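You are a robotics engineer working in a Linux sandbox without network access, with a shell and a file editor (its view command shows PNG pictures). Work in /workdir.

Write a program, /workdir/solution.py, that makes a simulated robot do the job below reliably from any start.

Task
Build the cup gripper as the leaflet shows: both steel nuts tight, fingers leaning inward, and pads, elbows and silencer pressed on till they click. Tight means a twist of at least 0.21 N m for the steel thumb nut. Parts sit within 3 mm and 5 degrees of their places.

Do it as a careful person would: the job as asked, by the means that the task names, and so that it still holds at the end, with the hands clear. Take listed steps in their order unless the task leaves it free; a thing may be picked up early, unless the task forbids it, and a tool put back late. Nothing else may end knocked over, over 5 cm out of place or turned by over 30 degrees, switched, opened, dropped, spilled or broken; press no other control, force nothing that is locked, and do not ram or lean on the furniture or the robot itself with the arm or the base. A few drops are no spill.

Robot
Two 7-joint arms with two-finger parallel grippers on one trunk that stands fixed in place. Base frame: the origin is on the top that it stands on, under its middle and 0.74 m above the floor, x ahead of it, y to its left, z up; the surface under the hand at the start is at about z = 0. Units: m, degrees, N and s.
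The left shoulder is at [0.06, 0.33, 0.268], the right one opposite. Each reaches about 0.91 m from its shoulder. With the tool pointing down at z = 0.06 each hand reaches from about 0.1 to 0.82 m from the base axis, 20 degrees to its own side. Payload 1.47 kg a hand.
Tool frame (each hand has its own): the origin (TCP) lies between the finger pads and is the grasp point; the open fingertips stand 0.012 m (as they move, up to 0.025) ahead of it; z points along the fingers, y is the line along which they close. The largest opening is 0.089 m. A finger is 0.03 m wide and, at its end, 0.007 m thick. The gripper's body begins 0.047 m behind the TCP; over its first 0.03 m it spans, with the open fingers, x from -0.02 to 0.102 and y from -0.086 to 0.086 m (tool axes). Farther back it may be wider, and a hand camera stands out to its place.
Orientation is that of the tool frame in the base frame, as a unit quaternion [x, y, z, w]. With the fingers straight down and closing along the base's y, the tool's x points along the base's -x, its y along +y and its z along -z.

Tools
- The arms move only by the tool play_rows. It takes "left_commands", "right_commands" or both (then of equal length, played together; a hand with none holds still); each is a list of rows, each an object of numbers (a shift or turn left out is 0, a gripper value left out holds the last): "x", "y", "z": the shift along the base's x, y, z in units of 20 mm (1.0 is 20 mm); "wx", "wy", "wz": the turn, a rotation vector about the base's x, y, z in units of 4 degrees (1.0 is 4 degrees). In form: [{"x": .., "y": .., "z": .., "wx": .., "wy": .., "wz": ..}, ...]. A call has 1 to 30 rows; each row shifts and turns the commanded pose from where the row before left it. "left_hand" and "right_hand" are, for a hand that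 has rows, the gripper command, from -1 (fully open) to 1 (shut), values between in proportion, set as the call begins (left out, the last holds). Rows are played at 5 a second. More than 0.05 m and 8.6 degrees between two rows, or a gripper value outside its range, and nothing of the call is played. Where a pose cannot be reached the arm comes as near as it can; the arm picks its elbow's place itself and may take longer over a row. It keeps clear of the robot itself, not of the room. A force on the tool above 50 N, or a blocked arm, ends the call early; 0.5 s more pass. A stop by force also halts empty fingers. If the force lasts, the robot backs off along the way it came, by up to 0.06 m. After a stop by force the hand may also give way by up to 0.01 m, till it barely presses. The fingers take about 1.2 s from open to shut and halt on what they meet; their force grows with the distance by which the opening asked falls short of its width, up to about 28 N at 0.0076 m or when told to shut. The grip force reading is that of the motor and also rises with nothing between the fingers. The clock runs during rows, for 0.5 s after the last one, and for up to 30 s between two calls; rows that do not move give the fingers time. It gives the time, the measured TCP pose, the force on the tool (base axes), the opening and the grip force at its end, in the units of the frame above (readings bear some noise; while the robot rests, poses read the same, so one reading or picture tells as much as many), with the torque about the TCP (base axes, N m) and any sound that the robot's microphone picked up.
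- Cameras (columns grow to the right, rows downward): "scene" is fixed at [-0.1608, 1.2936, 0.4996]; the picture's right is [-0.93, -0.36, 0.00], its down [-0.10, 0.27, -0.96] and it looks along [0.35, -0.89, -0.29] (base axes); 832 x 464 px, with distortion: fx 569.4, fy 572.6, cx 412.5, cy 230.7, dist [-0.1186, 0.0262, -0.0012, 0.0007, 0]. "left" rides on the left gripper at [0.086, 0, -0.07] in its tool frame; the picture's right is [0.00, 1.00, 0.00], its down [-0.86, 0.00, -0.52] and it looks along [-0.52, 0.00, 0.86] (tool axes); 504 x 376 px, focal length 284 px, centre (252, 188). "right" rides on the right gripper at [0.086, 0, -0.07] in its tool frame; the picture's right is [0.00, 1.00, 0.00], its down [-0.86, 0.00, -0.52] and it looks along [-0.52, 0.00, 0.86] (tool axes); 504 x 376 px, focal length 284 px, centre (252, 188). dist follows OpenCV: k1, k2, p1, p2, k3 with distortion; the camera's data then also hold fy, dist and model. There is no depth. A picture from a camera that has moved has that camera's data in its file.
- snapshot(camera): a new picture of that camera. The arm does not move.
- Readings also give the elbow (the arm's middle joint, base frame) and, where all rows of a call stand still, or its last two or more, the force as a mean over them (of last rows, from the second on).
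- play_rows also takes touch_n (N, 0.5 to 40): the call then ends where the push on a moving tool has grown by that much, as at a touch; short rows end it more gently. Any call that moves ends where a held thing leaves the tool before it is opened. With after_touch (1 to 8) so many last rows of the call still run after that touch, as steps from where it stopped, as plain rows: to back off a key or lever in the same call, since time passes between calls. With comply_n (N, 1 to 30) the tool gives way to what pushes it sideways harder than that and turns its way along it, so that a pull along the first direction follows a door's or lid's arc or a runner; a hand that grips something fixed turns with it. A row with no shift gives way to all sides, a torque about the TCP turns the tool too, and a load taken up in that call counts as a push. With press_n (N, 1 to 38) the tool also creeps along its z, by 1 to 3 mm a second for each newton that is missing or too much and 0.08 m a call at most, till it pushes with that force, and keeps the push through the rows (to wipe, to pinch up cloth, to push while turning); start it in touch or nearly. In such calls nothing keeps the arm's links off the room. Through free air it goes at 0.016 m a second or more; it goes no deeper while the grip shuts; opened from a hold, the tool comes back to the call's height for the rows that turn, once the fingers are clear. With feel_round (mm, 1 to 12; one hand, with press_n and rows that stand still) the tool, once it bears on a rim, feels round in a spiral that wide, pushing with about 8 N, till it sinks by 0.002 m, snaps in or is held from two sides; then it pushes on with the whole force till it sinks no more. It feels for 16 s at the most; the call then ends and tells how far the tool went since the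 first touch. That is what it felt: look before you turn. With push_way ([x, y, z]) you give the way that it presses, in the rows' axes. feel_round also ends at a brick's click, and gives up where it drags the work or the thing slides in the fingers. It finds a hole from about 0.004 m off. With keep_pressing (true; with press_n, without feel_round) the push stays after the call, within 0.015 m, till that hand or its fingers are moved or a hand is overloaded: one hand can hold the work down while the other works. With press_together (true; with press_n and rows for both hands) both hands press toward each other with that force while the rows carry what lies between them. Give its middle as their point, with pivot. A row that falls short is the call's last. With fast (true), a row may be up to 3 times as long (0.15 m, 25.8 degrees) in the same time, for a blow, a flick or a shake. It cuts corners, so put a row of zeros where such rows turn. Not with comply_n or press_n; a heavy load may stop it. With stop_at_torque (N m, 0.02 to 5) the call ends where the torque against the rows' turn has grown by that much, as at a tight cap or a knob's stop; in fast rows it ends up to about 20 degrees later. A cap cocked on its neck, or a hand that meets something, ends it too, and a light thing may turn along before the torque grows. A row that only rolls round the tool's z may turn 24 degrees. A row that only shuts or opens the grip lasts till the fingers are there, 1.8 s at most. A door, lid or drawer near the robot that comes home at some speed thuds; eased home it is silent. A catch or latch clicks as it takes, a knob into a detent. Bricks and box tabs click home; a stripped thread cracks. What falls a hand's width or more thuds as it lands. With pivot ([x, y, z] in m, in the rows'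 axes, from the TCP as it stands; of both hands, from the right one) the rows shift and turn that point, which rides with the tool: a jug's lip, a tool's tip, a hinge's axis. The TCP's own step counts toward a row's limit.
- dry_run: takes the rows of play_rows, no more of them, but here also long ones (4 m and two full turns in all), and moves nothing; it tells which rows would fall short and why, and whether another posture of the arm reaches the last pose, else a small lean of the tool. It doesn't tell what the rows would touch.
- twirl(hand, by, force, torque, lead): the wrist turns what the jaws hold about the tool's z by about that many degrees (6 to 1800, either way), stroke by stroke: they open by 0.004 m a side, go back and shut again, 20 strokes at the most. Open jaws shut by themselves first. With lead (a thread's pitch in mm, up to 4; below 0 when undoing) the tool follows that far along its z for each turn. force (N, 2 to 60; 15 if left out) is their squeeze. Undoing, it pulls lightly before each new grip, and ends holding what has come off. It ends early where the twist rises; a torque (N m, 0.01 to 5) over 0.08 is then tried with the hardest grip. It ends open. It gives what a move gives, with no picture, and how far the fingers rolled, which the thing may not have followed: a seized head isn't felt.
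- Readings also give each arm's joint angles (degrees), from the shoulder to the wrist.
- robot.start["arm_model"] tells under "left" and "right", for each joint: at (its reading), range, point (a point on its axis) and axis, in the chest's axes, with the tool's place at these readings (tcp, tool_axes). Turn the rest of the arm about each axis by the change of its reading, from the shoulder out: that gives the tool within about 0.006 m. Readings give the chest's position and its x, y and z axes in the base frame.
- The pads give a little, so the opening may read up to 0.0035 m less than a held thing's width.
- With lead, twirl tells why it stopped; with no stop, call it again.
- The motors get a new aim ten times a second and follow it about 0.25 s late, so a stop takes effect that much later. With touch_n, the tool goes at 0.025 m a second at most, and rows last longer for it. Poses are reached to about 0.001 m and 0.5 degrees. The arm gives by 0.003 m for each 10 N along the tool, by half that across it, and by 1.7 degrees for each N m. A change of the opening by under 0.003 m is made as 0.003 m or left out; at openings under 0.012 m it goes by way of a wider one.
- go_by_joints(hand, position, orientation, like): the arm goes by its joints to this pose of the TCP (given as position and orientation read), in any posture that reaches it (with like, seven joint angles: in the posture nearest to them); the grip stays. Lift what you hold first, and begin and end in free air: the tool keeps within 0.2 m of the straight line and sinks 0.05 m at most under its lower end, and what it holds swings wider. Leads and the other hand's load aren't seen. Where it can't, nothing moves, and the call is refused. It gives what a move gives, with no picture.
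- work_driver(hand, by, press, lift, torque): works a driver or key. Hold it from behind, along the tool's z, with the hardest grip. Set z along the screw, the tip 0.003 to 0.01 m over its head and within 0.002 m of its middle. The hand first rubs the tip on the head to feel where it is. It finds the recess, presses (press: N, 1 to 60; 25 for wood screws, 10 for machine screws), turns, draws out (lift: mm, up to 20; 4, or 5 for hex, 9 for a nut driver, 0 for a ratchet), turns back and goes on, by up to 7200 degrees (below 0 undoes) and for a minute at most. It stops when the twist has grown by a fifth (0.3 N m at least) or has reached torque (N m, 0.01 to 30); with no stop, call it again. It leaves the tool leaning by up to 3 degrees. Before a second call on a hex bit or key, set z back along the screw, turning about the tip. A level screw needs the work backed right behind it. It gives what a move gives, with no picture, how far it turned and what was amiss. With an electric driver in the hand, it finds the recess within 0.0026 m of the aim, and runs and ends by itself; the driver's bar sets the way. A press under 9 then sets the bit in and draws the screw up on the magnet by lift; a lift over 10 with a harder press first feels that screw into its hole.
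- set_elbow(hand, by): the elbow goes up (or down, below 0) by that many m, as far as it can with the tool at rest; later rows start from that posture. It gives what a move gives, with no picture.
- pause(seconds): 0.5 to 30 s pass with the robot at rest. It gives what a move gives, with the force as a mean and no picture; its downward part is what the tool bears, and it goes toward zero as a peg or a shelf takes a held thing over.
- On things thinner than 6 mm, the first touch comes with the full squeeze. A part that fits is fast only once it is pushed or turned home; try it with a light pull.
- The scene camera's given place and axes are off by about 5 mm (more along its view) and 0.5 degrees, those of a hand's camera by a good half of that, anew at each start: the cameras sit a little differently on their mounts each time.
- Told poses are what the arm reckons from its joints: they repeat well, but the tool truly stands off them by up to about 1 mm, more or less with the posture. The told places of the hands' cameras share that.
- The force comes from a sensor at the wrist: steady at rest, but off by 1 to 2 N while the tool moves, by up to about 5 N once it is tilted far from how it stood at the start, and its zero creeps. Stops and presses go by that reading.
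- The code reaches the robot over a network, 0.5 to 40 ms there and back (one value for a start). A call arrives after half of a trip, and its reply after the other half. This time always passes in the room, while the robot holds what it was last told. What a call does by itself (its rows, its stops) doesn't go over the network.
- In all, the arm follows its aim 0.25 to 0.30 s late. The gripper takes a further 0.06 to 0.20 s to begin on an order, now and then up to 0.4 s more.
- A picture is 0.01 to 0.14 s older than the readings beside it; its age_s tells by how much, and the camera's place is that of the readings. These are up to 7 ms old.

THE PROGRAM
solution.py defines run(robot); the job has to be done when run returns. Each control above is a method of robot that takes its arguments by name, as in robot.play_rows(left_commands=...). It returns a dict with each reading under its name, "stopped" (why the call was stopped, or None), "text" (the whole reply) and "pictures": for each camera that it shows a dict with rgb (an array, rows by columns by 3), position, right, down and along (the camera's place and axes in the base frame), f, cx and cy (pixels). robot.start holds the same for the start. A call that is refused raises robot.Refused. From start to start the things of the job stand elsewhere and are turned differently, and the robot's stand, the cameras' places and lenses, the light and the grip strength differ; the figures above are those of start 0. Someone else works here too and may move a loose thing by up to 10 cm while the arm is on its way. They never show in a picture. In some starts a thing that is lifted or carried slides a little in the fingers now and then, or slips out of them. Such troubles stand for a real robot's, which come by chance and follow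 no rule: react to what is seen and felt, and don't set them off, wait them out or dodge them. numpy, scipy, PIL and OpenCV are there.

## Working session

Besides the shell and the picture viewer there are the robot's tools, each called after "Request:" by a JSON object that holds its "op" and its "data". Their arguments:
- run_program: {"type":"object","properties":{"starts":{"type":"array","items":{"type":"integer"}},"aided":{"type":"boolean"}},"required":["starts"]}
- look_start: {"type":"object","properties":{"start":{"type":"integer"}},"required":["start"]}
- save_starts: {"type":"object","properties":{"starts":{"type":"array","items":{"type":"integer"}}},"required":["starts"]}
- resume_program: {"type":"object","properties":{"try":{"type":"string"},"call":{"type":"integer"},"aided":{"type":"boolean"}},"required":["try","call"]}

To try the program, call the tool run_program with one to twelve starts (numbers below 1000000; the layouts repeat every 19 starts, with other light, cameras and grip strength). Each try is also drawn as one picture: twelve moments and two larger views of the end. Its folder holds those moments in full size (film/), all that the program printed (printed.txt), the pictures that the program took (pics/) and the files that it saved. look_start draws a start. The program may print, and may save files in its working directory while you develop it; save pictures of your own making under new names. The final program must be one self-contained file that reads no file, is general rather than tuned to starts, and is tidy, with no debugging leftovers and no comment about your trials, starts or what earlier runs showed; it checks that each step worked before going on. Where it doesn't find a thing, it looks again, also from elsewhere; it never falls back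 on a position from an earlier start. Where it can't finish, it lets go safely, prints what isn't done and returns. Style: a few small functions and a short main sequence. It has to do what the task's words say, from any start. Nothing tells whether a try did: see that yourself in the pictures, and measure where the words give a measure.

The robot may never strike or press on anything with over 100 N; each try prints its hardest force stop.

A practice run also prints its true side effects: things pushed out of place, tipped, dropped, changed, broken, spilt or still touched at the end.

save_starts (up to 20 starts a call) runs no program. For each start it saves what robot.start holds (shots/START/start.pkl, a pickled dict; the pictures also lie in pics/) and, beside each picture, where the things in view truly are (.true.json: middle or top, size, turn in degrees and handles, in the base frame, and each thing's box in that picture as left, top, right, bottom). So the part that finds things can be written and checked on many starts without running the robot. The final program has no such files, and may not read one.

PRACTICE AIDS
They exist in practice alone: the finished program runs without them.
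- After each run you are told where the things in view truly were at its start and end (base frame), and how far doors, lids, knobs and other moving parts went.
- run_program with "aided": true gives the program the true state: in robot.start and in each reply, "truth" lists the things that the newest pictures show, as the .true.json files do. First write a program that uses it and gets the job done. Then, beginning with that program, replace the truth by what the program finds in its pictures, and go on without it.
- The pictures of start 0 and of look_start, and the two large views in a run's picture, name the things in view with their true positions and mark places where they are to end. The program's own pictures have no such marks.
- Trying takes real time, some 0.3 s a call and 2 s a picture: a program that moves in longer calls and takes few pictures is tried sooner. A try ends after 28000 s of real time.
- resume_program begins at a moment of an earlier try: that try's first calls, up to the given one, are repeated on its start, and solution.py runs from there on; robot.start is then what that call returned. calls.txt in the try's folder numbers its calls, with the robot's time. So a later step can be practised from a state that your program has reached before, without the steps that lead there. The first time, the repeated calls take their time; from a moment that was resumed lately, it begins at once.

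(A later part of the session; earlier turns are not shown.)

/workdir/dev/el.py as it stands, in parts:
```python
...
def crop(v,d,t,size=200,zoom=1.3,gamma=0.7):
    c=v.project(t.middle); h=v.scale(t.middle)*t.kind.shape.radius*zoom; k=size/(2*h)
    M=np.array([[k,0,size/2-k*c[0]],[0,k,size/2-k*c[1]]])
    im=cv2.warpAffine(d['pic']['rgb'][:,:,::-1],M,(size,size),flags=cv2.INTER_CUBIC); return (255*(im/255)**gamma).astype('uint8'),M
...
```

Request:
{"op": "run_program", "data": {"starts": [149,150,151,152,153,154,155,156]}}

```text
start 149: the program ran to its end; ended at 1639 s after 775 calls; force stops 0; side effects: none; picture: runs/046_start149/film.png
truly, at the start (base frame, m): wedge piston middle [0.187, 0.278, 0.024], turned 150.0 degrees; sliding jaw middle [0.106, 0.067, 0.021], turned -69.0 degrees; cup finger middle [0.341, -0.059, 0.038], turned -133.0 degrees; sliding jaw middle [0.103, -0.046, 0.021], turned -4.0 degrees; cup finger middle [0.253, -0.308, 0.038], turned -108.0 degrees; guide cover middle [0.392, 0.118, 0.006], turned -98.0 degrees; finger pad middle [0.336, -0.28, 0.013], turned 125.0 degrees; finger pad middle [0.555, -0.299, 0.013], turned -178.0 degrees; steel thumb nut middle [0.157, -0.208, 0.011], turned 176.0 degrees; air elbow middle [0.301, 0.287, 0.007], turned 162.0 degrees; steel thumb nut middle [0.225, -0.412, 0.011], turned 6.0 degrees; air elbow middle [0.153, 0.159, 0.007], turned 107.0 degrees; air silencer middle [0.084, 0.216, 0.01], turned 67.0 degrees; cavity half middle [0.387, 0.436, 0.044], turned -90.0 degrees; cavity half middle [0.387, 0.512, 0.044], turned 90.0 degrees; gripper leaflet middle [0.565, 0.035, 0.133], turned -90.0 degrees
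truly, at the end (base frame, m): wedge piston middle [0.257, 0.035, 0.03], turned -148.0 degrees; sliding jaw middle [0.258, -0.005, 0.045], turned -90.0 degrees; cup finger middle [0.258, -0.007, 0.092], turned -89.0 degrees; sliding jaw middle [0.257, 0.075, 0.045], turned 90.0 degrees; cup finger middle [0.257, 0.077, 0.092], turned 90.0 degrees; guide cover middle [0.257, 0.035, 0.042], turned -90.0 degrees; finger pad middle [0.257, 0.069, 0.125], turned 168.0 degrees; finger pad middle [0.258, 0.001, 0.125], turned -134.0 degrees; steel thumb nut middle [0.258, -0.065, 0.058], turned 172.0 degrees; air elbow middle [0.204, -0.013, 0.03], turned -90.0 degrees; steel thumb nut middle [0.257, 0.135, 0.058], turned -25.0 degrees; air elbow middle [0.203, 0.083, 0.03], turned -89.0 degrees; air silencer middle [0.207, 0.035, 0.034], turned -62.0 degrees; core pin middle [0.357, 0.675, 0.072], turned -90.0 degrees; guide bush middle [0.357, 0.625, 0.05], turned -90.0 degrees; core pin middle [0.357, 0.725, 0.072], turned -90.0 degrees
left nut: stopped in row 16 (right hand): the held thing left the tool; the commanded pose is now the measured one
The gripper is built.

start 150: the program ran to its end; ended at 1848 s after 861 calls; force stops 0; side effects: none; picture: runs/046_start150/film.png
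truly, at the start (base frame, m): wedge piston middle [0.247, 0.136, 0.024], turned 133.0 degrees; sliding jaw middle [0.19, -0.284, 0.021], turned 177.0 degrees; cup finger middle [0.14, -0.074, 0.038], turned 117.0 degrees; sliding jaw middle [0.492, -0.385, 0.021], turned 37.0 degrees; cup finger middle [0.516, -0.304, 0.038], turned 78.0 degrees; guide cover middle [0.397, -0.069, 0.006], turned -82.0 degrees; finger pad middle [0.386, -0.3, 0.013], turned -32.0 degrees; steel thumb nut middle [0.311, -0.28, 0.011], turned 52.0 degrees; air elbow middle [0.168, 0.112, 0.007], turned 54.0 degrees; steel thumb nut middle [0.297, -0.199, 0.011], turned 23.0 degrees; air elbow middle [0.104, 0.044, 0.007], turned 166.0 degrees; air silencer middle [0.4, 0.249, 0.01], turned 142.0 degrees; gripper housing middle [0.288, -0.015, 0.032], turned -90.0 degrees; gripper leaflet middle [0.613, 0.01, 0.133], turned -88.0 degrees; cavity half middle [0.342, 0.387, 0.044], turned -90.0 degrees; cavity half middle [0.437, 0.387, 0.044], turned -90.0 degrees
truly, at the end (base frame, m): wedge piston middle [0.307, -0.015, 0.03], turned 118.0 degrees; sliding jaw middle [0.307, 0.024, 0.045], turned 90.0 degrees; cup finger middle [0.306, 0.027, 0.092], turned 90.0 degrees; sliding jaw middle [0.306, -0.055, 0.045], turned -90.0 degrees; cup finger middle [0.306, -0.057, 0.092], turned -91.0 degrees; guide cover middle [0.306, -0.015, 0.042], turned -90.0 degrees; finger pad middle [0.306, -0.049, 0.125], turned 13.0 degrees; finger pad middle [0.306, 0.019, 0.125], turned -92.0 degrees; steel thumb nut middle [0.307, 0.085, 0.058], turned 76.0 degrees; air elbow middle [0.253, -0.063, 0.03], turned -91.0 degrees; steel thumb nut middle [0.307, -0.115, 0.058], turned 15.0 degrees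; air elbow middle [0.253, 0.033, 0.03], turned -91.0 degrees; air silencer middle [0.257, -0.015, 0.034], turned -32.0 degrees; core pin middle [0.407, 0.625, 0.072], turned -90.0 degrees; core pin middle [0.407, 0.675, 0.072], turned -90.0 degrees; guide bush middle [0.407, 0.575, 0.05], turned -90.0 degrees
left elbow: stopped in row 11 (right hand): the held thing left the tool; the commanded pose is now the measured one
left finger: stopped in row 3 (left hand): the held thing left the tool; the commanded pose is now the measured one
left pad: stopped in row 10 (right hand): the held thing left the tool; the commanded pose is now the measured one
The gripper is built.

start 151: the program ran to its end; ended at 1567 s after 703 calls; force stops 0; side effects: none; picture: runs/046_start151/film.png
truly, at the start (base frame, m): wedge piston middle [0.309, 0.317, 0.024], turned 97.0 degrees; sliding jaw middle [0.215, -0.284, 0.021], turned -60.0 degrees; cup finger middle [0.297, -0.375, 0.038], turned 40.0 degrees; sliding jaw middle [0.237, -0.143, 0.021], turned -43.0 degrees; cup finger middle [0.38, -0.193, 0.038], turned 32.0 degrees; guide cover middle [0.407, 0.0, 0.006], turned -83.0 degrees; finger pad middle [0.285, -0.219, 0.013], turned 111.0 degrees; finger pad middle [0.342, -0.267, 0.013], turned 166.0 degrees; steel thumb nut middle [0.158, -0.117, 0.011], turned 7.0 degrees; air elbow middle [0.128, 0.056, 0.007], turned 12.0 degrees; steel thumb nut middle [0.449, -0.228, 0.011], turned -54.0 degrees; air elbow middle [0.165, 0.111, 0.007], turned 128.0 degrees; air silencer middle [0.41, 0.158, 0.01], turned 57.0 degrees; gripper leaflet middle [0.586, 0.096, 0.133], turned -87.0 degrees; gripper housing middle [0.288, 0.035, 0.032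], turned -90.0 degrees; cavity half middle [0.437, 0.436, 0.044], turned -90.0 degrees
truly, at the end (base frame, m): wedge piston middle [0.307, 0.035, 0.03], turned 97.0 degrees; sliding jaw middle [0.307, 0.077, 0.045], turned 90.0 degrees; cup finger middle [0.307, 0.08, 0.092], turned 90.0 degrees; sliding jaw middle [0.307, -0.007, 0.045], turned -90.0 degrees; cup finger middle [0.307, -0.009, 0.092], turned -91.0 degrees; guide cover middle [0.307, 0.034, 0.042], turned -90.0 degrees; finger pad middle [0.307, 0.071, 0.125], turned 95.0 degrees; finger pad middle [0.307, -0.001, 0.125], turned -105.0 degrees; steel thumb nut middle [0.307, -0.065, 0.058], turned -27.0 degrees; air elbow middle [0.253, -0.013, 0.03], turned -91.0 degrees; steel thumb nut middle [0.307, 0.135, 0.058], turned 2.0 degrees; air elbow middle [0.253, 0.083, 0.03], turned -91.0 degrees; air silencer middle [0.257, 0.035, 0.034], turned -34.0 degrees; cavity half middle [0.342, 0.512, 0.044], turned 90.0 degrees; cavity half middle [0.437, 0.512, 0.044], turned 90.0 degrees; cavity half middle [0.342, 0.436, 0.044], turned -90.0 degrees
left nut: the nut is not where it was
right elbow: the right arm fell short of its aim
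The gripper is built.

start 152: the program ran to its end; ended at 1378 s after 647 calls; force stops 0; side effects: none; picture: runs/046_start152/film.png
truly, at the start (base frame, m): wedge piston middle [0.397, 0.438, 0.024], turned -155.0 degrees; sliding jaw middle [0.162, 0.008, 0.021], turned 101.0 degrees; cup finger middle [0.395, -0.035, 0.038], turned 47.0 degrees; sliding jaw middle [0.445, -0.237, 0.021], turned 122.0 degrees; cup finger middle [0.15, 0.24, 0.038], turned 120.0 degrees; guide cover middle [0.391, 0.18, 0.006], turned 91.0 degrees; finger pad middle [0.45, -0.155, 0.013], turned -9.0 degrees; finger pad middle [0.07, -0.155, 0.013], turned 40.0 degrees; steel thumb nut middle [0.286, -0.097, 0.011], turned 131.0 degrees; air elbow middle [0.194, 0.233, 0.007], turned 171.0 degrees; steel thumb nut middle [0.354, -0.102, 0.011], turned -20.0 degrees; air elbow middle [0.483, 0.407, 0.007], turned -142.0 degrees; air silencer middle [0.308, 0.433, 0.01], turned -114.0 degrees; cavity half middle [0.342, 0.587, 0.044], turned -90.0 degrees; cavity half middle [0.437, 0.587, 0.044], turned -90.0 degrees; cavity half middle [0.342, 0.662, 0.044], turned 90.0 degrees
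truly, at the end (base frame, m): wedge piston middle [0.308, 0.185, 0.03], turned 70.0 degrees; sliding jaw middle [0.309, 0.226, 0.045], turned 89.0 degrees; cup finger middle [0.307, 0.143, 0.092], turned -92.0 degrees; sliding jaw middle [0.307, 0.145, 0.045], turned -91.0 degrees; cup finger middle [0.309, 0.228, 0.092], turned 90.0 degrees; guide cover middle [0.308, 0.185, 0.042], turned 89.0 degrees; finger pad middle [0.308, 0.151, 0.125], turned 64.0 degrees; finger pad middle [0.309, 0.219, 0.125], turned 116.0 degrees; steel thumb nut middle [0.31, 0.285, 0.058], turned -179.0 degrees; air elbow middle [0.255, 0.235, 0.03], turned -91.0 degrees; steel thumb nut middle [0.306, 0.085, 0.058], turned -27.0 degrees; air elbow middle [0.253, 0.139, 0.03], turned -91.0 degrees; air silencer middle [0.258, 0.186, 0.034], turned -58.0 degrees; cavity half middle [0.342, 0.587, 0.044], turned -90.0 degrees; cavity half middle [0.342, 0.662, 0.044], turned 90.0 degrees; cavity half middle [0.437, 0.587, 0.044], turned -90.0 degrees
The gripper is built.

start 153: the program ran to its end; ended at 1389 s after 640 calls; force stops 0; side effects: none; picture: runs/046_start153/film.png
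truly, at the start (base frame, m): wedge piston middle [0.149, 0.175, 0.024], turned 129.0 degrees; sliding jaw middle [0.218, 0.325, 0.021], turned 68.0 degrees; cup finger middle [0.436, -0.086, 0.038], turned 178.0 degrees; sliding jaw middle [0.246, -0.097, 0.021], turned -54.0 degrees; cup finger middle [0.301, -0.275, 0.038], turned -4.0 degrees; guide cover middle [0.399, 0.071, 0.006], turned 79.0 degrees; finger pad middle [0.199, -0.202, 0.013], turned 102.0 degrees; finger pad middle [0.086, 0.05, 0.013], turned -64.0 degrees; steel thumb nut middle [0.132, 0.063, 0.011], turned -178.0 degrees; air elbow middle [0.295, 0.288, 0.007], turned -176.0 degrees; steel thumb nut middle [0.353, -0.164, 0.011], turned 55.0 degrees; air elbow middle [0.418, 0.307, 0.007], turned -87.0 degrees; air silencer middle [0.366, 0.335, 0.01], turned -43.0 degrees; cavity half middle [0.437, 0.536, 0.044], turned -90.0 degrees; gripper leaflet middle [0.586, 0.154, 0.133], turned -87.0 degrees; cavity half middle [0.342, 0.536, 0.044], turned -90.0 degrees
truly, at the end (base frame, m): wedge piston middle [0.307, 0.135, 0.03], turned 129.0 degrees; sliding jaw middle [0.307, 0.177, 0.045], turned 90.0 degrees; cup finger middle [0.307, 0.092, 0.092], turned -90.0 degrees; sliding jaw middle [0.307, 0.095, 0.045], turned -90.0 degrees; cup finger middle [0.307, 0.179, 0.092], turned 91.0 degrees; guide cover middle [0.307, 0.135, 0.042], turned 90.0 degrees; finger pad middle [0.307, 0.101, 0.125], turned 102.0 degrees; finger pad middle [0.307, 0.171, 0.125], turned -18.0 degrees; steel thumb nut middle [0.307, 0.235, 0.058], turned -169.0 degrees; air elbow middle [0.253, 0.087, 0.03], turned -90.0 degrees; steel thumb nut middle [0.307, 0.035, 0.058], turned 67.0 degrees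; air elbow middle [0.253, 0.183, 0.03], turned -89.0 degrees; air silencer middle [0.257, 0.135, 0.034], turned -137.0 degrees; cavity half middle [0.342, 0.612, 0.044], turned 90.0 degrees; cavity half middle [0.342, 0.536, 0.044], turned -90.0 degrees; sprue bush middle [0.252, 0.625, 0.015], turned -90.0 degrees
The gripper is built.

start 154: the program ran to its end; ended at 1303 s after 604 calls; force stops 0; side effects: none; picture: runs/046_start154/film.png
truly, at the start (base frame, m): wedge piston middle [0.317, -0.025, 0.024], turned 110.0 degrees; sliding jaw middle [0.32, -0.76, 0.021], turned -14.0 degrees; cup finger middle [0.44, -0.57, 0.038], turned 93.0 degrees; sliding jaw middle [0.103, -0.55, 0.021], turned -139.0 degrees; cup finger middle [0.243, -0.573, 0.038], turned 72.0 degrees; guide cover middle [0.406, -0.255, 0.006], turned -80.0 degrees; finger pad middle [0.138, -0.671, 0.013], turned -157.0 degrees; finger pad middle [0.376, -0.626, 0.013], turned 67.0 degrees; steel thumb nut middle [0.189, -0.289, 0.011], turned -146.0 degrees; air elbow middle [0.117, -0.194, 0.007], turned -42.0 degrees; steel thumb nut middle [0.13, -0.479, 0.011], turned 18.0 degrees; air elbow middle [0.456, -0.085, 0.007], turned -97.0 degrees; air silencer middle [0.183, -0.132, 0.01], turned 100.0 degrees; cavity half middle [0.437, 0.087, 0.044], turned -90.0 degrees; cavity half middle [0.342, 0.087, 0.044], turned -90.0 degrees; cavity half middle [0.437, 0.162, 0.044], turned 90.0 degrees
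truly, at the end (base frame, m): wedge piston middle [0.308, -0.316, 0.03], turned 36.0 degrees; sliding jaw middle [0.307, -0.275, 0.045], turned 90.0 degrees; cup finger middle [0.308, -0.359, 0.092], turned -90.0 degrees; sliding jaw middle [0.308, -0.356, 0.045], turned -90.0 degrees; cup finger middle [0.307, -0.273, 0.092], turned 91.0 degrees; guide cover middle [0.308, -0.316, 0.042], turned -90.0 degrees; finger pad middle [0.307, -0.282, 0.125], turned -81.0 degrees; finger pad middle [0.308, -0.35, 0.125], turned -173.0 degrees; steel thumb nut middle [0.307, -0.216, 0.058], turned 146.0 degrees; air elbow middle [0.253, -0.268, 0.03], turned -89.0 degrees; steel thumb nut middle [0.308, -0.416, 0.058], turned 83.0 degrees; air elbow middle [0.254, -0.364, 0.03], turned -90.0 degrees; air silencer middle [0.258, -0.316, 0.034], turned 74.0 degrees; core pin middle [0.407, 0.375, 0.072], turned -90.0 degrees; core pin middle [0.407, 0.325, 0.072], turned -90.0 degrees; mould base middle [0.282, 0.35, 0.082], turned -90.0 degrees
The gripper is built.

start 155: the program ran to its end; ended at 1629 s after 751 calls; force stops 0; side effects: none; picture: runs/046_start155/film.png
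truly, at the start (base frame, m): wedge piston middle [0.274, 0.233, 0.024], turned 55.0 degrees; sliding jaw middle [0.152, -0.221, 0.021], turned 142.0 degrees; cup finger middle [0.271, -0.173, 0.038], turned -81.0 degrees; sliding jaw middle [0.262, -0.278, 0.021], turned 62.0 degrees; cup finger middle [0.411, -0.276, 0.038], turned -118.0 degrees; guide cover middle [0.384, 0.021, 0.006], turned 97.0 degrees; finger pad middle [0.164, -0.117, 0.013], turned -85.0 degrees; finger pad middle [0.157, -0.04, 0.013], turned -145.0 degrees; steel thumb nut middle [0.398, -0.173, 0.011], turned 113.0 degrees; air elbow middle [0.163, 0.226, 0.007], turned -72.0 degrees; steel thumb nut middle [0.168, -0.342, 0.011], turned -105.0 degrees; air elbow middle [0.155, 0.113, 0.007], turned -35.0 degrees; air silencer middle [0.39, 0.257, 0.01], turned 51.0 degrees; gripper leaflet middle [0.563, -0.131, 0.133], turned -88.0 degrees; gripper housing middle [0.238, 0.035, 0.032], turned -90.0 degrees; cavity half middle [0.387, 0.436, 0.044], turned -90.0 degrees
truly, at the end (base frame, m): wedge piston middle [0.257, 0.035, 0.03], turned 40.0 degrees; sliding jaw middle [0.257, 0.075, 0.045], turned 90.0 degrees; cup finger middle [0.258, 0.078, 0.092], turned 91.0 degrees; sliding jaw middle [0.257, -0.006, 0.045], turned -90.0 degrees; cup finger middle [0.257, -0.008, 0.092], turned -90.0 degrees; guide cover middle [0.258, 0.035, 0.042], turned 90.0 degrees; finger pad middle [0.257, 0.0, 0.125], turned -69.0 degrees; finger pad middle [0.258, 0.069, 0.125], turned -128.0 degrees; steel thumb nut middle [0.257, -0.065, 0.058], turned 120.0 degrees; air elbow middle [0.203, 0.083, 0.03], turned -90.0 degrees; steel thumb nut middle [0.257, 0.135, 0.058], turned -36.0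 degrees; air elbow middle [0.203, -0.013, 0.03], turned -90.0 degrees; air silencer middle [0.207, 0.035, 0.034], turned -76.0 degrees; core pin middle [0.357, 0.675, 0.072], turned -90.0 degrees; guide bush middle [0.357, 0.625, 0.05], turned -90.0 degrees; core pin middle [0.357, 0.725, 0.072], turned -90.0 degrees
left nut: the right arm fell short of its aim
right elbow: the left arm fell short of its aim
The gripper is built.

start 156: the program ran to its end; ended at 1464 s after 656 calls; force stops 0; side effects: none; picture: runs/046_start156/film.png
truly, at the start (base frame, m): wedge piston middle [0.171, 0.15, 0.024], turned -78.0 degrees; sliding jaw middle [0.267, 0.039, 0.021], turned -5.0 degrees; cup finger middle [0.379, -0.029, 0.038], turned -157.0 degrees; sliding jaw middle [0.131, -0.053, 0.021], turned 67.0 degrees; cup finger middle [0.344, 0.036, 0.038], turned -175.0 degrees; guide cover middle [0.437, 0.128, 0.006], turned -95.0 degrees; finger pad middle [0.221, -0.142, 0.013], turned -94.0 degrees; finger pad middle [0.055, 0.153, 0.013], turned 156.0 degrees; steel thumb nut middle [0.299, -0.118, 0.011], turned 108.0 degrees; air elbow middle [0.362, 0.272, 0.007], turned 78.0 degrees; steel thumb nut middle [0.44, -0.158, 0.011], turned 22.0 degrees; air elbow middle [0.481, 0.378, 0.007], turned -153.0 degrees; air silencer middle [0.179, 0.334, 0.01], turned 30.0 degrees; gripper leaflet middle [0.624, 0.15, 0.133], turned -90.0 degrees; sprue bush middle [0.252, 0.675, 0.015], turned -90.0 degrees; cavity half middle [0.342, 0.662, 0.044], turned 90.0 degrees
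truly, at the end (base frame, m): cup finger middle [0.307, 0.142, 0.092], turned -90.0 degrees; cup finger middle [0.307, 0.227, 0.092], turned 90.0 degrees; guide cover middle [0.307, 0.185, 0.042], turned -90.0 degrees; finger pad middle [0.307, 0.151, 0.125], turned -109.0 degrees; finger pad middle [0.307, 0.219, 0.125], turned 157.0 degrees; steel thumb nut middle [0.307, 0.285, 0.058], turned -101.0 degrees; air elbow middle [0.253, 0.137, 0.03], turned -91.0 degrees; steel thumb nut middle [0.306, 0.085, 0.058], turned -16.0 degrees; air elbow middle [0.253, 0.233, 0.03], turned -90.0 degrees; air silencer middle [0.257, 0.185, 0.034], turned 151.0 degrees; cavity half middle [0.342, 0.586, 0.044], turned -90.0 degrees; cavity half middle [0.342, 0.662, 0.044], turned 90.0 degrees; cavity half middle [0.437, 0.586, 0.044], turned -90.0 degrees; sprue bush middle [0.252, 0.675, 0.015], turned -90.0 degrees; cavity half middle [0.437, 0.662, 0.044], turned 90.0 degrees; locating ring middle [0.242, 0.59, 0.007], turned -90.0 degrees
left jaw: the jaw is not where it was
The gripper is built.
```

```bash
cd /workdir; ls runs/046_start156/film; md5sum solution.py
```

```text
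00_0s.png
01_44s.png
02_83s.png
03_138s.png
04_193s.png
05_268s.png
06_398s.png
07_592s.png
08_911s.png
09_1070s.png
10_1257s.png
11_1464s.png
810ed6326a282148a960410f1c60eb95  solution.py
```

View /workdir/runs/046_start156/film.png

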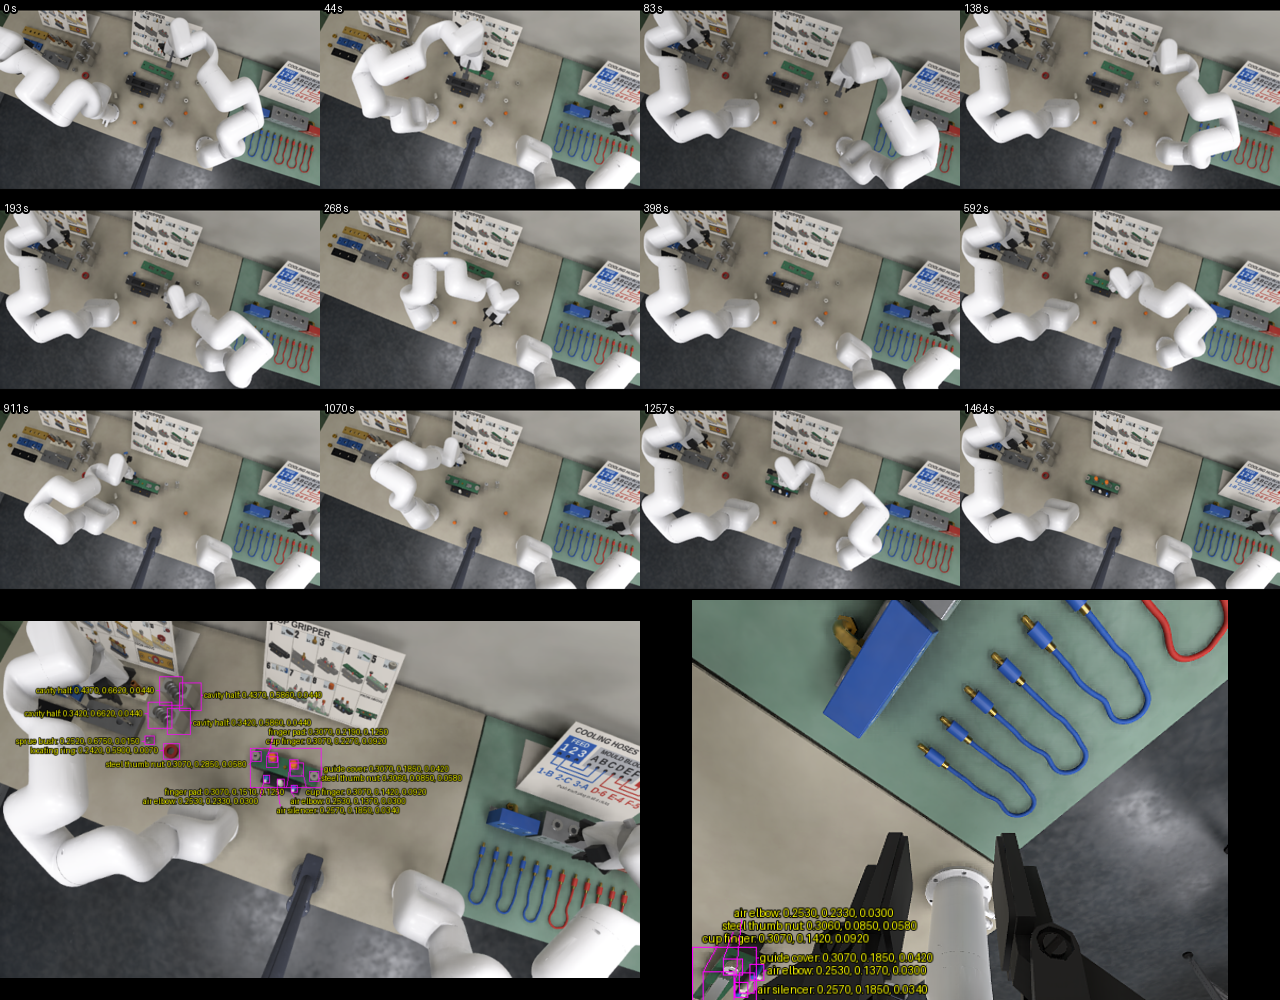

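Request:
{"op": "run_program", "data": {"starts": [157,158,159,160,161,162,163,164]}}

```text
start 157: the program ran to its end; ended at 1352 s after 631 calls; force stops 0; side effects: none; picture: runs/047_start157/film.png
truly, at the start (base frame, m): sliding jaw middle [0.268, -0.069, 0.021], turned 158.0 degrees; cup finger middle [0.169, 0.137, 0.038], turned 82.0 degrees; sliding jaw middle [0.381, 0.051, 0.021], turned -95.0 degrees; cup finger middle [0.1, 0.099, 0.038], turned 29.0 degrees; guide cover middle [0.454, 0.042, 0.006], turned 87.0 degrees; finger pad middle [0.26, -0.228, 0.013], turned -103.0 degrees; finger pad middle [0.333, -0.13, 0.013], turned 123.0 degrees; steel thumb nut middle [0.105, -0.085, 0.011], turned 144.0 degrees; air elbow middle [0.226, 0.331, 0.007], turned 106.0 degrees; steel thumb nut middle [0.142, -0.199, 0.011], turned -176.0 degrees; air elbow middle [0.27, 0.257, 0.007], turned 72.0 degrees; air silencer middle [0.307, 0.345, 0.01], turned 110.0 degrees; cavity half middle [0.342, 0.487, 0.044], turned -90.0 degrees; cavity half middle [0.342, 0.562, 0.044], turned 90.0 degrees; cavity half middle [0.437, 0.487, 0.044], turned -90.0 degrees; cavity half middle [0.437, 0.562, 0.044], turned 90.0 degrees
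truly, at the end (base frame, m): wedge piston middle [0.307, 0.085, 0.03], turned -140.0 degrees; sliding jaw middle [0.307, 0.126, 0.045], turned 90.0 degrees; cup finger middle [0.307, 0.043, 0.092], turned -90.0 degrees; sliding jaw middle [0.307, 0.045, 0.045], turned -90.0 degrees; cup finger middle [0.307, 0.128, 0.092], turned 90.0 degrees; guide cover middle [0.306, 0.085, 0.042], turned 90.0 degrees; finger pad middle [0.307, 0.12, 0.125], turned -103.0 degrees; finger pad middle [0.307, 0.051, 0.125], turned -162.0 degrees; steel thumb nut middle [0.307, -0.015, 0.058], turned 158.0 degrees; air elbow middle [0.253, 0.037, 0.03], turned -90.0 degrees; steel thumb nut middle [0.306, 0.185, 0.058], turned -150.0 degrees; air elbow middle [0.252, 0.133, 0.03], turned -91.0 degrees; air silencer middle [0.257, 0.085, 0.034], turned -82.0 degrees; cavity half middle [0.342, 0.562, 0.044], turned 90.0 degrees; guide bush middle [0.407, 0.675, 0.05], turned -90.0 degrees; core pin middle [0.407, 0.725, 0.072], turned -90.0 degrees
piston: the piston is not where it was
The gripper is built.

start 158: the program ran to its end; ended at 1431 s after 665 calls; force stops 0; side effects: none; picture: runs/047_start158/film.png
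truly, at the start (base frame, m): wedge piston middle [0.244, 0.387, 0.024], turned 170.0 degrees; sliding jaw middle [0.177, -0.116, 0.021], turned -91.0 degrees; cup finger middle [0.123, -0.032, 0.038], turned 176.0 degrees; sliding jaw middle [0.234, -0.236, 0.021], turned 4.0 degrees; cup finger middle [0.081, -0.105, 0.038], turned -142.0 degrees; guide cover middle [0.371, 0.083, 0.006], turned 76.0 degrees; finger pad middle [0.426, -0.064, 0.013], turned -24.0 degrees; finger pad middle [0.369, -0.221, 0.013], turned -57.0 degrees; steel thumb nut middle [0.354, -0.118, 0.011], turned -79.0 degrees; air elbow middle [0.296, 0.269, 0.007], turned 151.0 degrees; steel thumb nut middle [0.249, -0.122, 0.011], turned -113.0 degrees; air elbow middle [0.229, 0.23, 0.007], turned -107.0 degrees; air silencer middle [0.091, 0.181, 0.01], turned -85.0 degrees; cavity half middle [0.387, 0.487, 0.044], turned -90.0 degrees; cavity half middle [0.387, 0.562, 0.044], turned 90.0 degrees; guide bush middle [0.357, 0.675, 0.05], turned -90.0 degrees
truly, at the end (base frame, m): wedge piston middle [0.257, 0.085, 0.03], turned 126.0 degrees; sliding jaw middle [0.257, 0.046, 0.045], turned -90.0 degrees; cup finger middle [0.257, 0.126, 0.092], turned 90.0 degrees; sliding jaw middle [0.257, 0.124, 0.045], turned 90.0 degrees; cup finger middle [0.257, 0.043, 0.092], turned -90.0 degrees; guide cover middle [0.257, 0.085, 0.042], turned 90.0 degrees; finger pad middle [0.257, 0.052, 0.125], turned -23.0 degrees; finger pad middle [0.257, 0.118, 0.125], turned -13.0 degrees; steel thumb nut middle [0.257, 0.185, 0.058], turned -70.0 degrees; air elbow middle [0.203, 0.037, 0.03], turned -89.0 degrees; steel thumb nut middle [0.257, -0.015, 0.058], turned -132.0 degrees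; air elbow middle [0.203, 0.133, 0.03], turned -89.0 degrees; air silencer middle [0.207, 0.085, 0.034], turned -83.0 degrees; cavity half middle [0.292, 0.562, 0.044], turned 90.0 degrees; guide bush middle [0.357, 0.675, 0.05], turned -90.0 degrees; core pin middle [0.357, 0.725, 0.072], turned -90.0 degrees
left finger: stopped in row 5 (left hand): the held thing left the tool; the commanded pose is now the measured one
The gripper is built.

start 159: the program ran to its end; ended at 1396 s after 651 calls; force stops 0; side effects: none; picture: runs/047_start159/film.png
truly, at the start (base frame, m): wedge piston middle [0.255, 0.111, 0.024], turned -114.0 degrees; sliding jaw middle [0.156, -0.166, 0.021], turned 43.0 degrees; cup finger middle [0.337, -0.364, 0.038], turned 2.0 degrees; sliding jaw middle [0.179, -0.29, 0.021], turned 2.0 degrees; cup finger middle [0.277, -0.32, 0.038], turned -17.0 degrees; guide cover middle [0.426, -0.151, 0.006], turned -90.0 degrees; finger pad middle [0.246, -0.266, 0.013], turned -80.0 degrees; finger pad middle [0.226, -0.432, 0.013], turned -5.0 degrees; steel thumb nut middle [0.442, -0.418, 0.011], turned 92.0 degrees; air elbow middle [0.406, 0.094, 0.007], turned -168.0 degrees; steel thumb nut middle [0.306, -0.457, 0.011], turned 52.0 degrees; air elbow middle [0.193, -0.014, 0.007], turned -161.0 degrees; gripper leaflet middle [0.614, -0.143, 0.133], turned -87.0 degrees; cavity half middle [0.437, 0.286, 0.044], turned -90.0 degrees; cavity half middle [0.342, 0.286, 0.044], turned -90.0 degrees; gripper housing middle [0.288, -0.115, 0.032], turned -90.0 degrees
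truly, at the end (base frame, m): wedge piston middle [0.305, -0.117, 0.03], turned -113.0 degrees; sliding jaw middle [0.306, -0.158, 0.045], turned -89.0 degrees; cup finger middle [0.307, -0.161, 0.092], turned -89.0 degrees; sliding jaw middle [0.305, -0.078, 0.045], turned 91.0 degrees; cup finger middle [0.305, -0.075, 0.092], turned 91.0 degrees; guide cover middle [0.306, -0.118, 0.042], turned -89.0 degrees; finger pad middle [0.307, -0.152, 0.125], turned -138.0 degrees; finger pad middle [0.305, -0.084, 0.125], turned 71.0 degrees; steel thumb nut middle [0.307, -0.218, 0.058], turned 85.0 degrees; air elbow middle [0.252, -0.166, 0.03], turned -89.0 degrees; steel thumb nut middle [0.305, -0.018, 0.058], turned 15.0 degrees; air elbow middle [0.251, -0.07, 0.03], turned -90.0 degrees; air silencer middle [0.256, -0.118, 0.034], turned -79.0 degrees; core pin middle [0.407, 0.575, 0.072], turned -90.0 degrees; core pin middle [0.407, 0.525, 0.072], turned -90.0 degrees; mould base middle [0.282, 0.55, 0.082], turned -90.0 degrees
The gripper is built.

start 160: the program ran to its end; ended at 1716 s after 779 calls; force stops 0; side effects: none; picture: runs/047_start160/film.png
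truly, at the start (base frame, m): wedge piston middle [0.3, 0.289, 0.024], turned 124.0 degrees; sliding jaw middle [0.37, -0.145, 0.021], turned 9.0 degrees; cup finger middle [0.293, -0.263, 0.038], turned -10.0 degrees; sliding jaw middle [0.215, -0.288, 0.021], turned 114.0 degrees; guide cover middle [0.354, 0.106, 0.006], turned -84.0 degrees; finger pad middle [0.257, -0.192, 0.013], turned 77.0 degrees; finger pad middle [0.304, -0.054, 0.013], turned -160.0 degrees; air elbow middle [0.355, 0.292, 0.007], turned 53.0 degrees; steel thumb nut middle [0.231, -0.063, 0.011], turned -57.0 degrees; air elbow middle [0.442, 0.275, 0.007], turned 103.0 degrees; air silencer middle [0.343, 0.368, 0.01], turned 121.0 degrees; cavity half middle [0.387, 0.536, 0.044], turned -90.0 degrees; gripper leaflet middle [0.563, 0.024, 0.133], turned -91.0 degrees; cavity half middle [0.387, 0.612, 0.044], turned 90.0 degrees; cavity half middle [0.292, 0.536, 0.044], turned -90.0 degrees; cavity half middle [0.292, 0.612, 0.044], turned 90.0 degrees
truly, at the end (base frame, m): wedge piston middle [0.256, 0.135, 0.03], turned 109.0 degrees; sliding jaw middle [0.257, 0.095, 0.045], turned -90.0 degrees; cup finger middle [0.257, 0.092, 0.092], turned -89.0 degrees; sliding jaw middle [0.256, 0.175, 0.045], turned 90.0 degrees; cup finger middle [0.256, 0.177, 0.092], turned 91.0 degrees; guide cover middle [0.257, 0.135, 0.042], turned -90.0 degrees; finger pad middle [0.256, 0.169, 0.125], turned 108.0 degrees; finger pad middle [0.256, 0.101, 0.125], turned -138.0 degrees; steel thumb nut middle [0.256, 0.235, 0.058], turned -89.0 degrees; air elbow middle [0.203, 0.087, 0.03], turned -90.0 degrees; steel thumb nut middle [0.257, 0.035, 0.058], turned -94.0 degrees; air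 elbow middle [0.202, 0.183, 0.03], turned -90.0 degrees; air silencer middle [0.207, 0.135, 0.034], turned -162.0 degrees; cavity half middle [0.292, 0.612, 0.044], turned 90.0 degrees; cavity half middle [0.292, 0.536, 0.044], turned -90.0 degrees; cavity half middle [0.387, 0.612, 0.044], turned 90.0 degrees
right jaw: stopped in row 3 (left hand): the held thing left the tool; the commanded pose is now the measured one
left jaw: the jaw is not where it was
left jaw: stopped in row 10 (right hand): the held thing left the tool; the commanded pose is now the measured one
The gripper is built.

start 161: the program ran to its end; ended at 1474 s after 681 calls; force stops 0; side effects: none; picture: runs/047_start161/film.png
truly, at the start (base frame, m): wedge piston middle [0.471, 0.205, 0.024], turned -70.0 degrees; sliding jaw middle [0.262, -0.19, 0.021], turned -97.0 degrees; cup finger middle [0.383, -0.102, 0.038], turned -78.0 degrees; sliding jaw middle [0.369, -0.249, 0.021], turned -47.0 degrees; cup finger middle [0.176, -0.252, 0.038], turned -45.0 degrees; guide cover middle [0.348, 0.084, 0.006], turned 98.0 degrees; finger pad middle [0.485, -0.345, 0.013], turned -132.0 degrees; finger pad middle [0.227, -0.327, 0.013], turned 113.0 degrees; steel thumb nut middle [0.381, -0.402, 0.011], turned 61.0 degrees; air elbow middle [0.202, -0.168, 0.007], turned 60.0 degrees; air silencer middle [0.323, 0.303, 0.01], turned 12.0 degrees; gripper leaflet middle [0.565, -0.091, 0.133], turned -87.0 degrees; gripper housing middle [0.238, 0.035, 0.032], turned -90.0 degrees; cavity half middle [0.387, 0.437, 0.044], turned -90.0 degrees; cavity half middle [0.292, 0.437, 0.044], turned -90.0 degrees
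truly, at the end (base frame, m): wedge piston middle [0.257, 0.035, 0.03], turned -142.0 degrees; sliding jaw middle [0.257, -0.006, 0.045], turned -90.0 degrees; cup finger middle [0.257, -0.009, 0.092], turned -90.0 degrees; sliding jaw middle [0.257, 0.074, 0.045], turned 90.0 degrees; cup finger middle [0.257, 0.077, 0.092], turned 90.0 degrees; guide cover middle [0.257, 0.035, 0.042], turned 90.0 degrees; finger pad middle [0.257, 0.0, 0.125], turned 33.0 degrees; finger pad middle [0.257, 0.068, 0.125], turned 160.0 degrees; steel thumb nut middle [0.257, -0.065, 0.058], turned 9.0 degrees; air elbow middle [0.203, -0.013, 0.03], turned -90.0 degrees; steel thumb nut middle [0.257, 0.135, 0.058], turned -126.0 degrees; air elbow middle [0.203, 0.083, 0.03], turned -90.0 degrees; air silencer middle [0.207, 0.035, 0.034], turned -102.0 degrees; core pin middle [0.357, 0.675, 0.072], turned -90.0 degrees; guide bush middle [0.357, 0.625, 0.05], turned -90.0 degrees; core pin middle [0.357, 0.725, 0.072], turned -90.0 degrees
left jaw: stopped in row 8 (right hand): the held thing left the tool; the commanded pose is now the measured one
The gripper is built.

start 162: the program ran to its end; ended at 1347 s after 620 calls; force stops 0; side effects: none; picture: runs/047_start162/film.png
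truly, at the start (base frame, m): wedge piston middle [0.366, 0.156, 0.024], turned 62.0 degrees; sliding jaw middle [0.195, -0.176, 0.021], turned 155.0 degrees; cup finger middle [0.215, -0.406, 0.038], turned -124.0 degrees; sliding jaw middle [0.467, -0.391, 0.021], turned 31.0 degrees; cup finger middle [0.122, -0.237, 0.038], turned -66.0 degrees; guide cover middle [0.348, -0.001, 0.006], turned -89.0 degrees; finger pad middle [0.153, -0.109, 0.013], turned 52.0 degrees; finger pad middle [0.416, -0.117, 0.013], turned -173.0 degrees; steel thumb nut middle [0.368, -0.178, 0.011], turned 28.0 degrees; air elbow middle [0.252, 0.146, 0.007], turned 121.0 degrees; steel thumb nut middle [0.329, -0.354, 0.011], turned 113.0 degrees; air elbow middle [0.184, 0.19, 0.007], turned -169.0 degrees; air silencer middle [0.108, 0.016, 0.01], turned -122.0 degrees; gripper leaflet middle [0.565, -0.022, 0.133], turned -90.0 degrees; cavity half middle [0.387, 0.387, 0.044], turned -90.0 degrees; cavity half middle [0.292, 0.387, 0.044], turned -90.0 degrees
truly, at the end (base frame, m): wedge piston middle [0.257, -0.015, 0.03], turned 33.0 degrees; sliding jaw middle [0.257, 0.026, 0.045], turned 90.0 degrees; cup finger middle [0.257, -0.058, 0.092], turned -90.0 degrees; sliding jaw middle [0.257, -0.055, 0.045], turned -90.0 degrees; cup finger middle [0.257, 0.028, 0.092], turned 90.0 degrees; guide cover middle [0.257, -0.015, 0.042], turned -90.0 degrees; finger pad middle [0.257, -0.049, 0.125], turned 52.0 degrees; finger pad middle [0.257, 0.02, 0.125], turned -173.0 degrees; steel thumb nut middle [0.257, -0.115, 0.058], turned 42.0 degrees; air elbow middle [0.203, -0.063, 0.03], turned -90.0 degrees; steel thumb nut middle [0.257, 0.085, 0.058], turned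 151.0 degrees; air elbow middle [0.203, 0.033, 0.03], turned -91.0 degrees; air silencer middle [0.207, -0.015, 0.034], turned 86.0 degrees; core pin middle [0.357, 0.625, 0.072], turned -90.0 degrees; core pin middle [0.357, 0.675, 0.072], turned -90.0 degrees; guide bush middle [0.357, 0.575, 0.05], turned -90.0 degrees
The gripper is built.

start 163: the program ran to its end; ended at 1677 s after 612 calls; force stops 0; side effects: none; picture: runs/047_start163/film.png
truly, at the start (base frame, m): wedge piston middle [0.397, 0.245, 0.024], turned 24.0 degrees; sliding jaw middle [0.031, -0.205, 0.021], turned -50.0 degrees; cup finger middle [0.253, -0.261, 0.038], turned -91.0 degrees; sliding jaw middle [0.138, -0.006, 0.021], turned -136.0 degrees; cup finger middle [0.1, 0.079, 0.038], turned -57.0 degrees; guide cover middle [0.343, 0.011, 0.006], turned 94.0 degrees; finger pad middle [0.295, -0.215, 0.013], turned -117.0 degrees; finger pad middle [0.238, -0.12, 0.013], turned 97.0 degrees; steel thumb nut middle [0.347, -0.225, 0.011], turned 30.0 degrees; air elbow middle [0.24, 0.234, 0.007], turned 67.0 degrees; steel thumb nut middle [0.425, -0.025, 0.011], turned 23.0 degrees; air elbow middle [0.448, 0.311, 0.007], turned -39.0 degrees; air silencer middle [0.316, 0.227, 0.01], turned 4.0 degrees; gripper leaflet middle [0.57, -0.019, 0.133], turned -92.0 degrees; cavity half middle [0.387, 0.437, 0.044], turned -90.0 degrees; cavity half middle [0.387, 0.512, 0.044], turned 90.0 degrees
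truly, at the end (base frame, m): wedge piston middle [0.256, 0.035, 0.03], turned -51.0 degrees; sliding jaw middle [0.257, 0.075, 0.045], turned 90.0 degrees; cup finger middle [0.256, -0.008, 0.092], turned -90.0 degrees; sliding jaw middle [0.256, -0.005, 0.045], turned -90.0 degrees; cup finger middle [0.257, 0.078, 0.092], turned 89.0 degrees; guide cover middle [0.256, 0.035, 0.042], turned 90.0 degrees; finger pad middle [0.256, 0.001, 0.125], turned -42.0 degrees; finger pad middle [0.256, 0.07, 0.125], turned 125.0 degrees; steel thumb nut middle [0.257, 0.135, 0.058], turned 68.0 degrees; air elbow middle [0.203, 0.083, 0.03], turned -90.0 degrees; steel thumb nut middle [0.256, -0.065, 0.058], turned 2.0 degrees; air elbow middle [0.202, -0.012, 0.03], turned -90.0 degrees; air silencer middle [0.206, 0.036, 0.034], turned 45.0 degrees; core pin middle [0.357, 0.675, 0.072], turned -90.0 degrees; guide bush middle [0.357, 0.625, 0.05], turned -90.0 degrees; core pin middle [0.357, 0.725, 0.072], turned -90.0 degrees
The gripper is built.

start 164: the program ran to its end; ended at 1978 s after 912 calls; force stops 0; side effects: none; picture: runs/047_start164/film.png
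truly, at the start (base frame, m): wedge piston middle [0.428, 0.289, 0.024], turned 176.0 degrees; sliding jaw middle [0.14, -0.077, 0.021], turned 54.0 degrees; cup finger middle [0.372, 0.111, 0.038], turned -153.0 degrees; sliding jaw middle [0.274, -0.227, 0.021], turned 14.0 degrees; cup finger middle [0.187, -0.227, 0.038], turned 87.0 degrees; guide cover middle [0.387, -0.145, 0.006], turned -87.0 degrees; finger pad middle [0.573, -0.355, 0.013], turned -98.0 degrees; finger pad middle [0.297, -0.441, 0.013], turned -135.0 degrees; steel thumb nut middle [0.362, -0.34, 0.011], turned 20.0 degrees; air elbow middle [0.133, 0.017, 0.007], turned -130.0 degrees; steel thumb nut middle [0.47, -0.089, 0.011], turned 49.0 degrees; air elbow middle [0.412, 0.022, 0.007], turned 49.0 degrees; gripper leaflet middle [0.611, -0.054, 0.133], turned -90.0 degrees; gripper housing middle [0.288, -0.015, 0.032], turned -90.0 degrees; cavity half middle [0.437, 0.387, 0.044], turned -90.0 degrees; cavity half middle [0.342, 0.387, 0.044], turned -90.0 degrees
truly, at the end (base frame, m): wedge piston middle [0.307, -0.015, 0.03], turned 162.0 degrees; sliding jaw middle [0.307, 0.025, 0.045], turned 90.0 degrees; cup finger middle [0.306, -0.058, 0.092], turned -90.0 degrees; sliding jaw middle [0.307, -0.055, 0.045], turned -90.0 degrees; cup finger middle [0.307, 0.028, 0.092], turned 90.0 degrees; guide cover middle [0.307, -0.014, 0.042], turned -90.0 degrees; finger pad middle [0.306, -0.049, 0.125], turned -55.0 degrees; finger pad middle [0.307, 0.02, 0.125], turned -136.0 degrees; steel thumb nut middle [0.307, 0.085, 0.058], turned 79.0 degrees; air elbow middle [0.253, 0.033, 0.03], turned -91.0 degrees; steel thumb nut middle [0.306, -0.115, 0.058], turned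 10.0 degrees; air elbow middle [0.253, -0.063, 0.03], turned -91.0 degrees; air silencer middle [0.257, -0.015, 0.034], turned -28.0 degrees; core pin middle [0.407, 0.625, 0.072], turned -90.0 degrees; core pin middle [0.407, 0.675, 0.072], turned -90.0 degrees; guide bush middle [0.407, 0.575, 0.05], turned -90.0 degrees
left jaw: stopped in row 3 (left hand): the held thing left the tool; the commanded pose is now the measured one
cover: stopped in row 3 (right hand): the held thing left the tool; the commanded pose is now the measured one
left nut: stopped in row 3 (right hand): the held thing left the tool; the commanded pose is now the measured one
right elbow: stopped in row 9 (right hand): the held thing left the tool; the commanded pose is now the measured one
The gripper is built.
```

```bash
cd /workdir && md5sum solution.py && cmp solution.py runs/047_start164/solution.py && echo same && cat runs/04[67]_*/printed.txt | sed 's/^[a-z ]*: //; s/stopped in row [0-9]* ([a-z ]*): //; s/the [a-z]* is not/it is not/; s/the [a-z]* arm/an arm/' | sort | uniq -c; grep -l "left the tool" runs/04[67]_*/printed.txt | wc -l; python - <<'EOF'
from PIL import Image
ims=[Image.open(f'runs/046_start156/film/{f}.png').convert('RGB') for f in ('00_0s','06_398s','11_1464s')]
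w,h=ims[0].size
o=Image.new('RGB',(1800,450))
for i,im in enumerate(ims): o.paste(im.crop((int(w*.37),int(h*.34),int(w*.54),int(h*.544))).resize((600,450),Image.LANCZOS),(600*i,0))
o.save('/tmp/p156.png')
EOF
```

```text
810ed6326a282148a960410f1c60eb95  solution.py
same
     16 The gripper is built.
      3 an arm fell short of its aim
      4 it is not where it was
     12 the held thing left the tool; the commanded pose is now the measured one
6
```

View /tmp/p156.png

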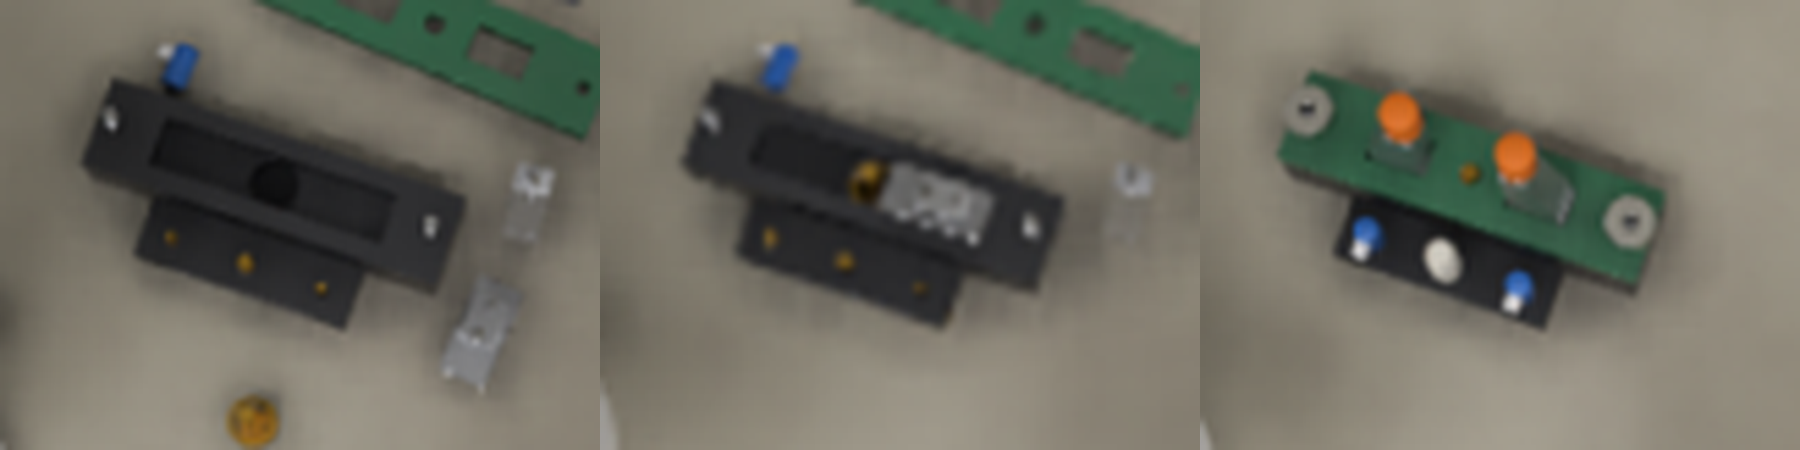

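```bash
cd /workdir && md5sum solution.py && python3 -c "import ast;ast.parse(open('solution.py').read());print('parses')" && wc -l solution.py && grep -nE "open\(|np\.load|imread|imwrite|pickle|truth" solution.py | head
```

```text
810ed6326a282148a960410f1c60eb95  solution.py
parses
1757 solution.py
```

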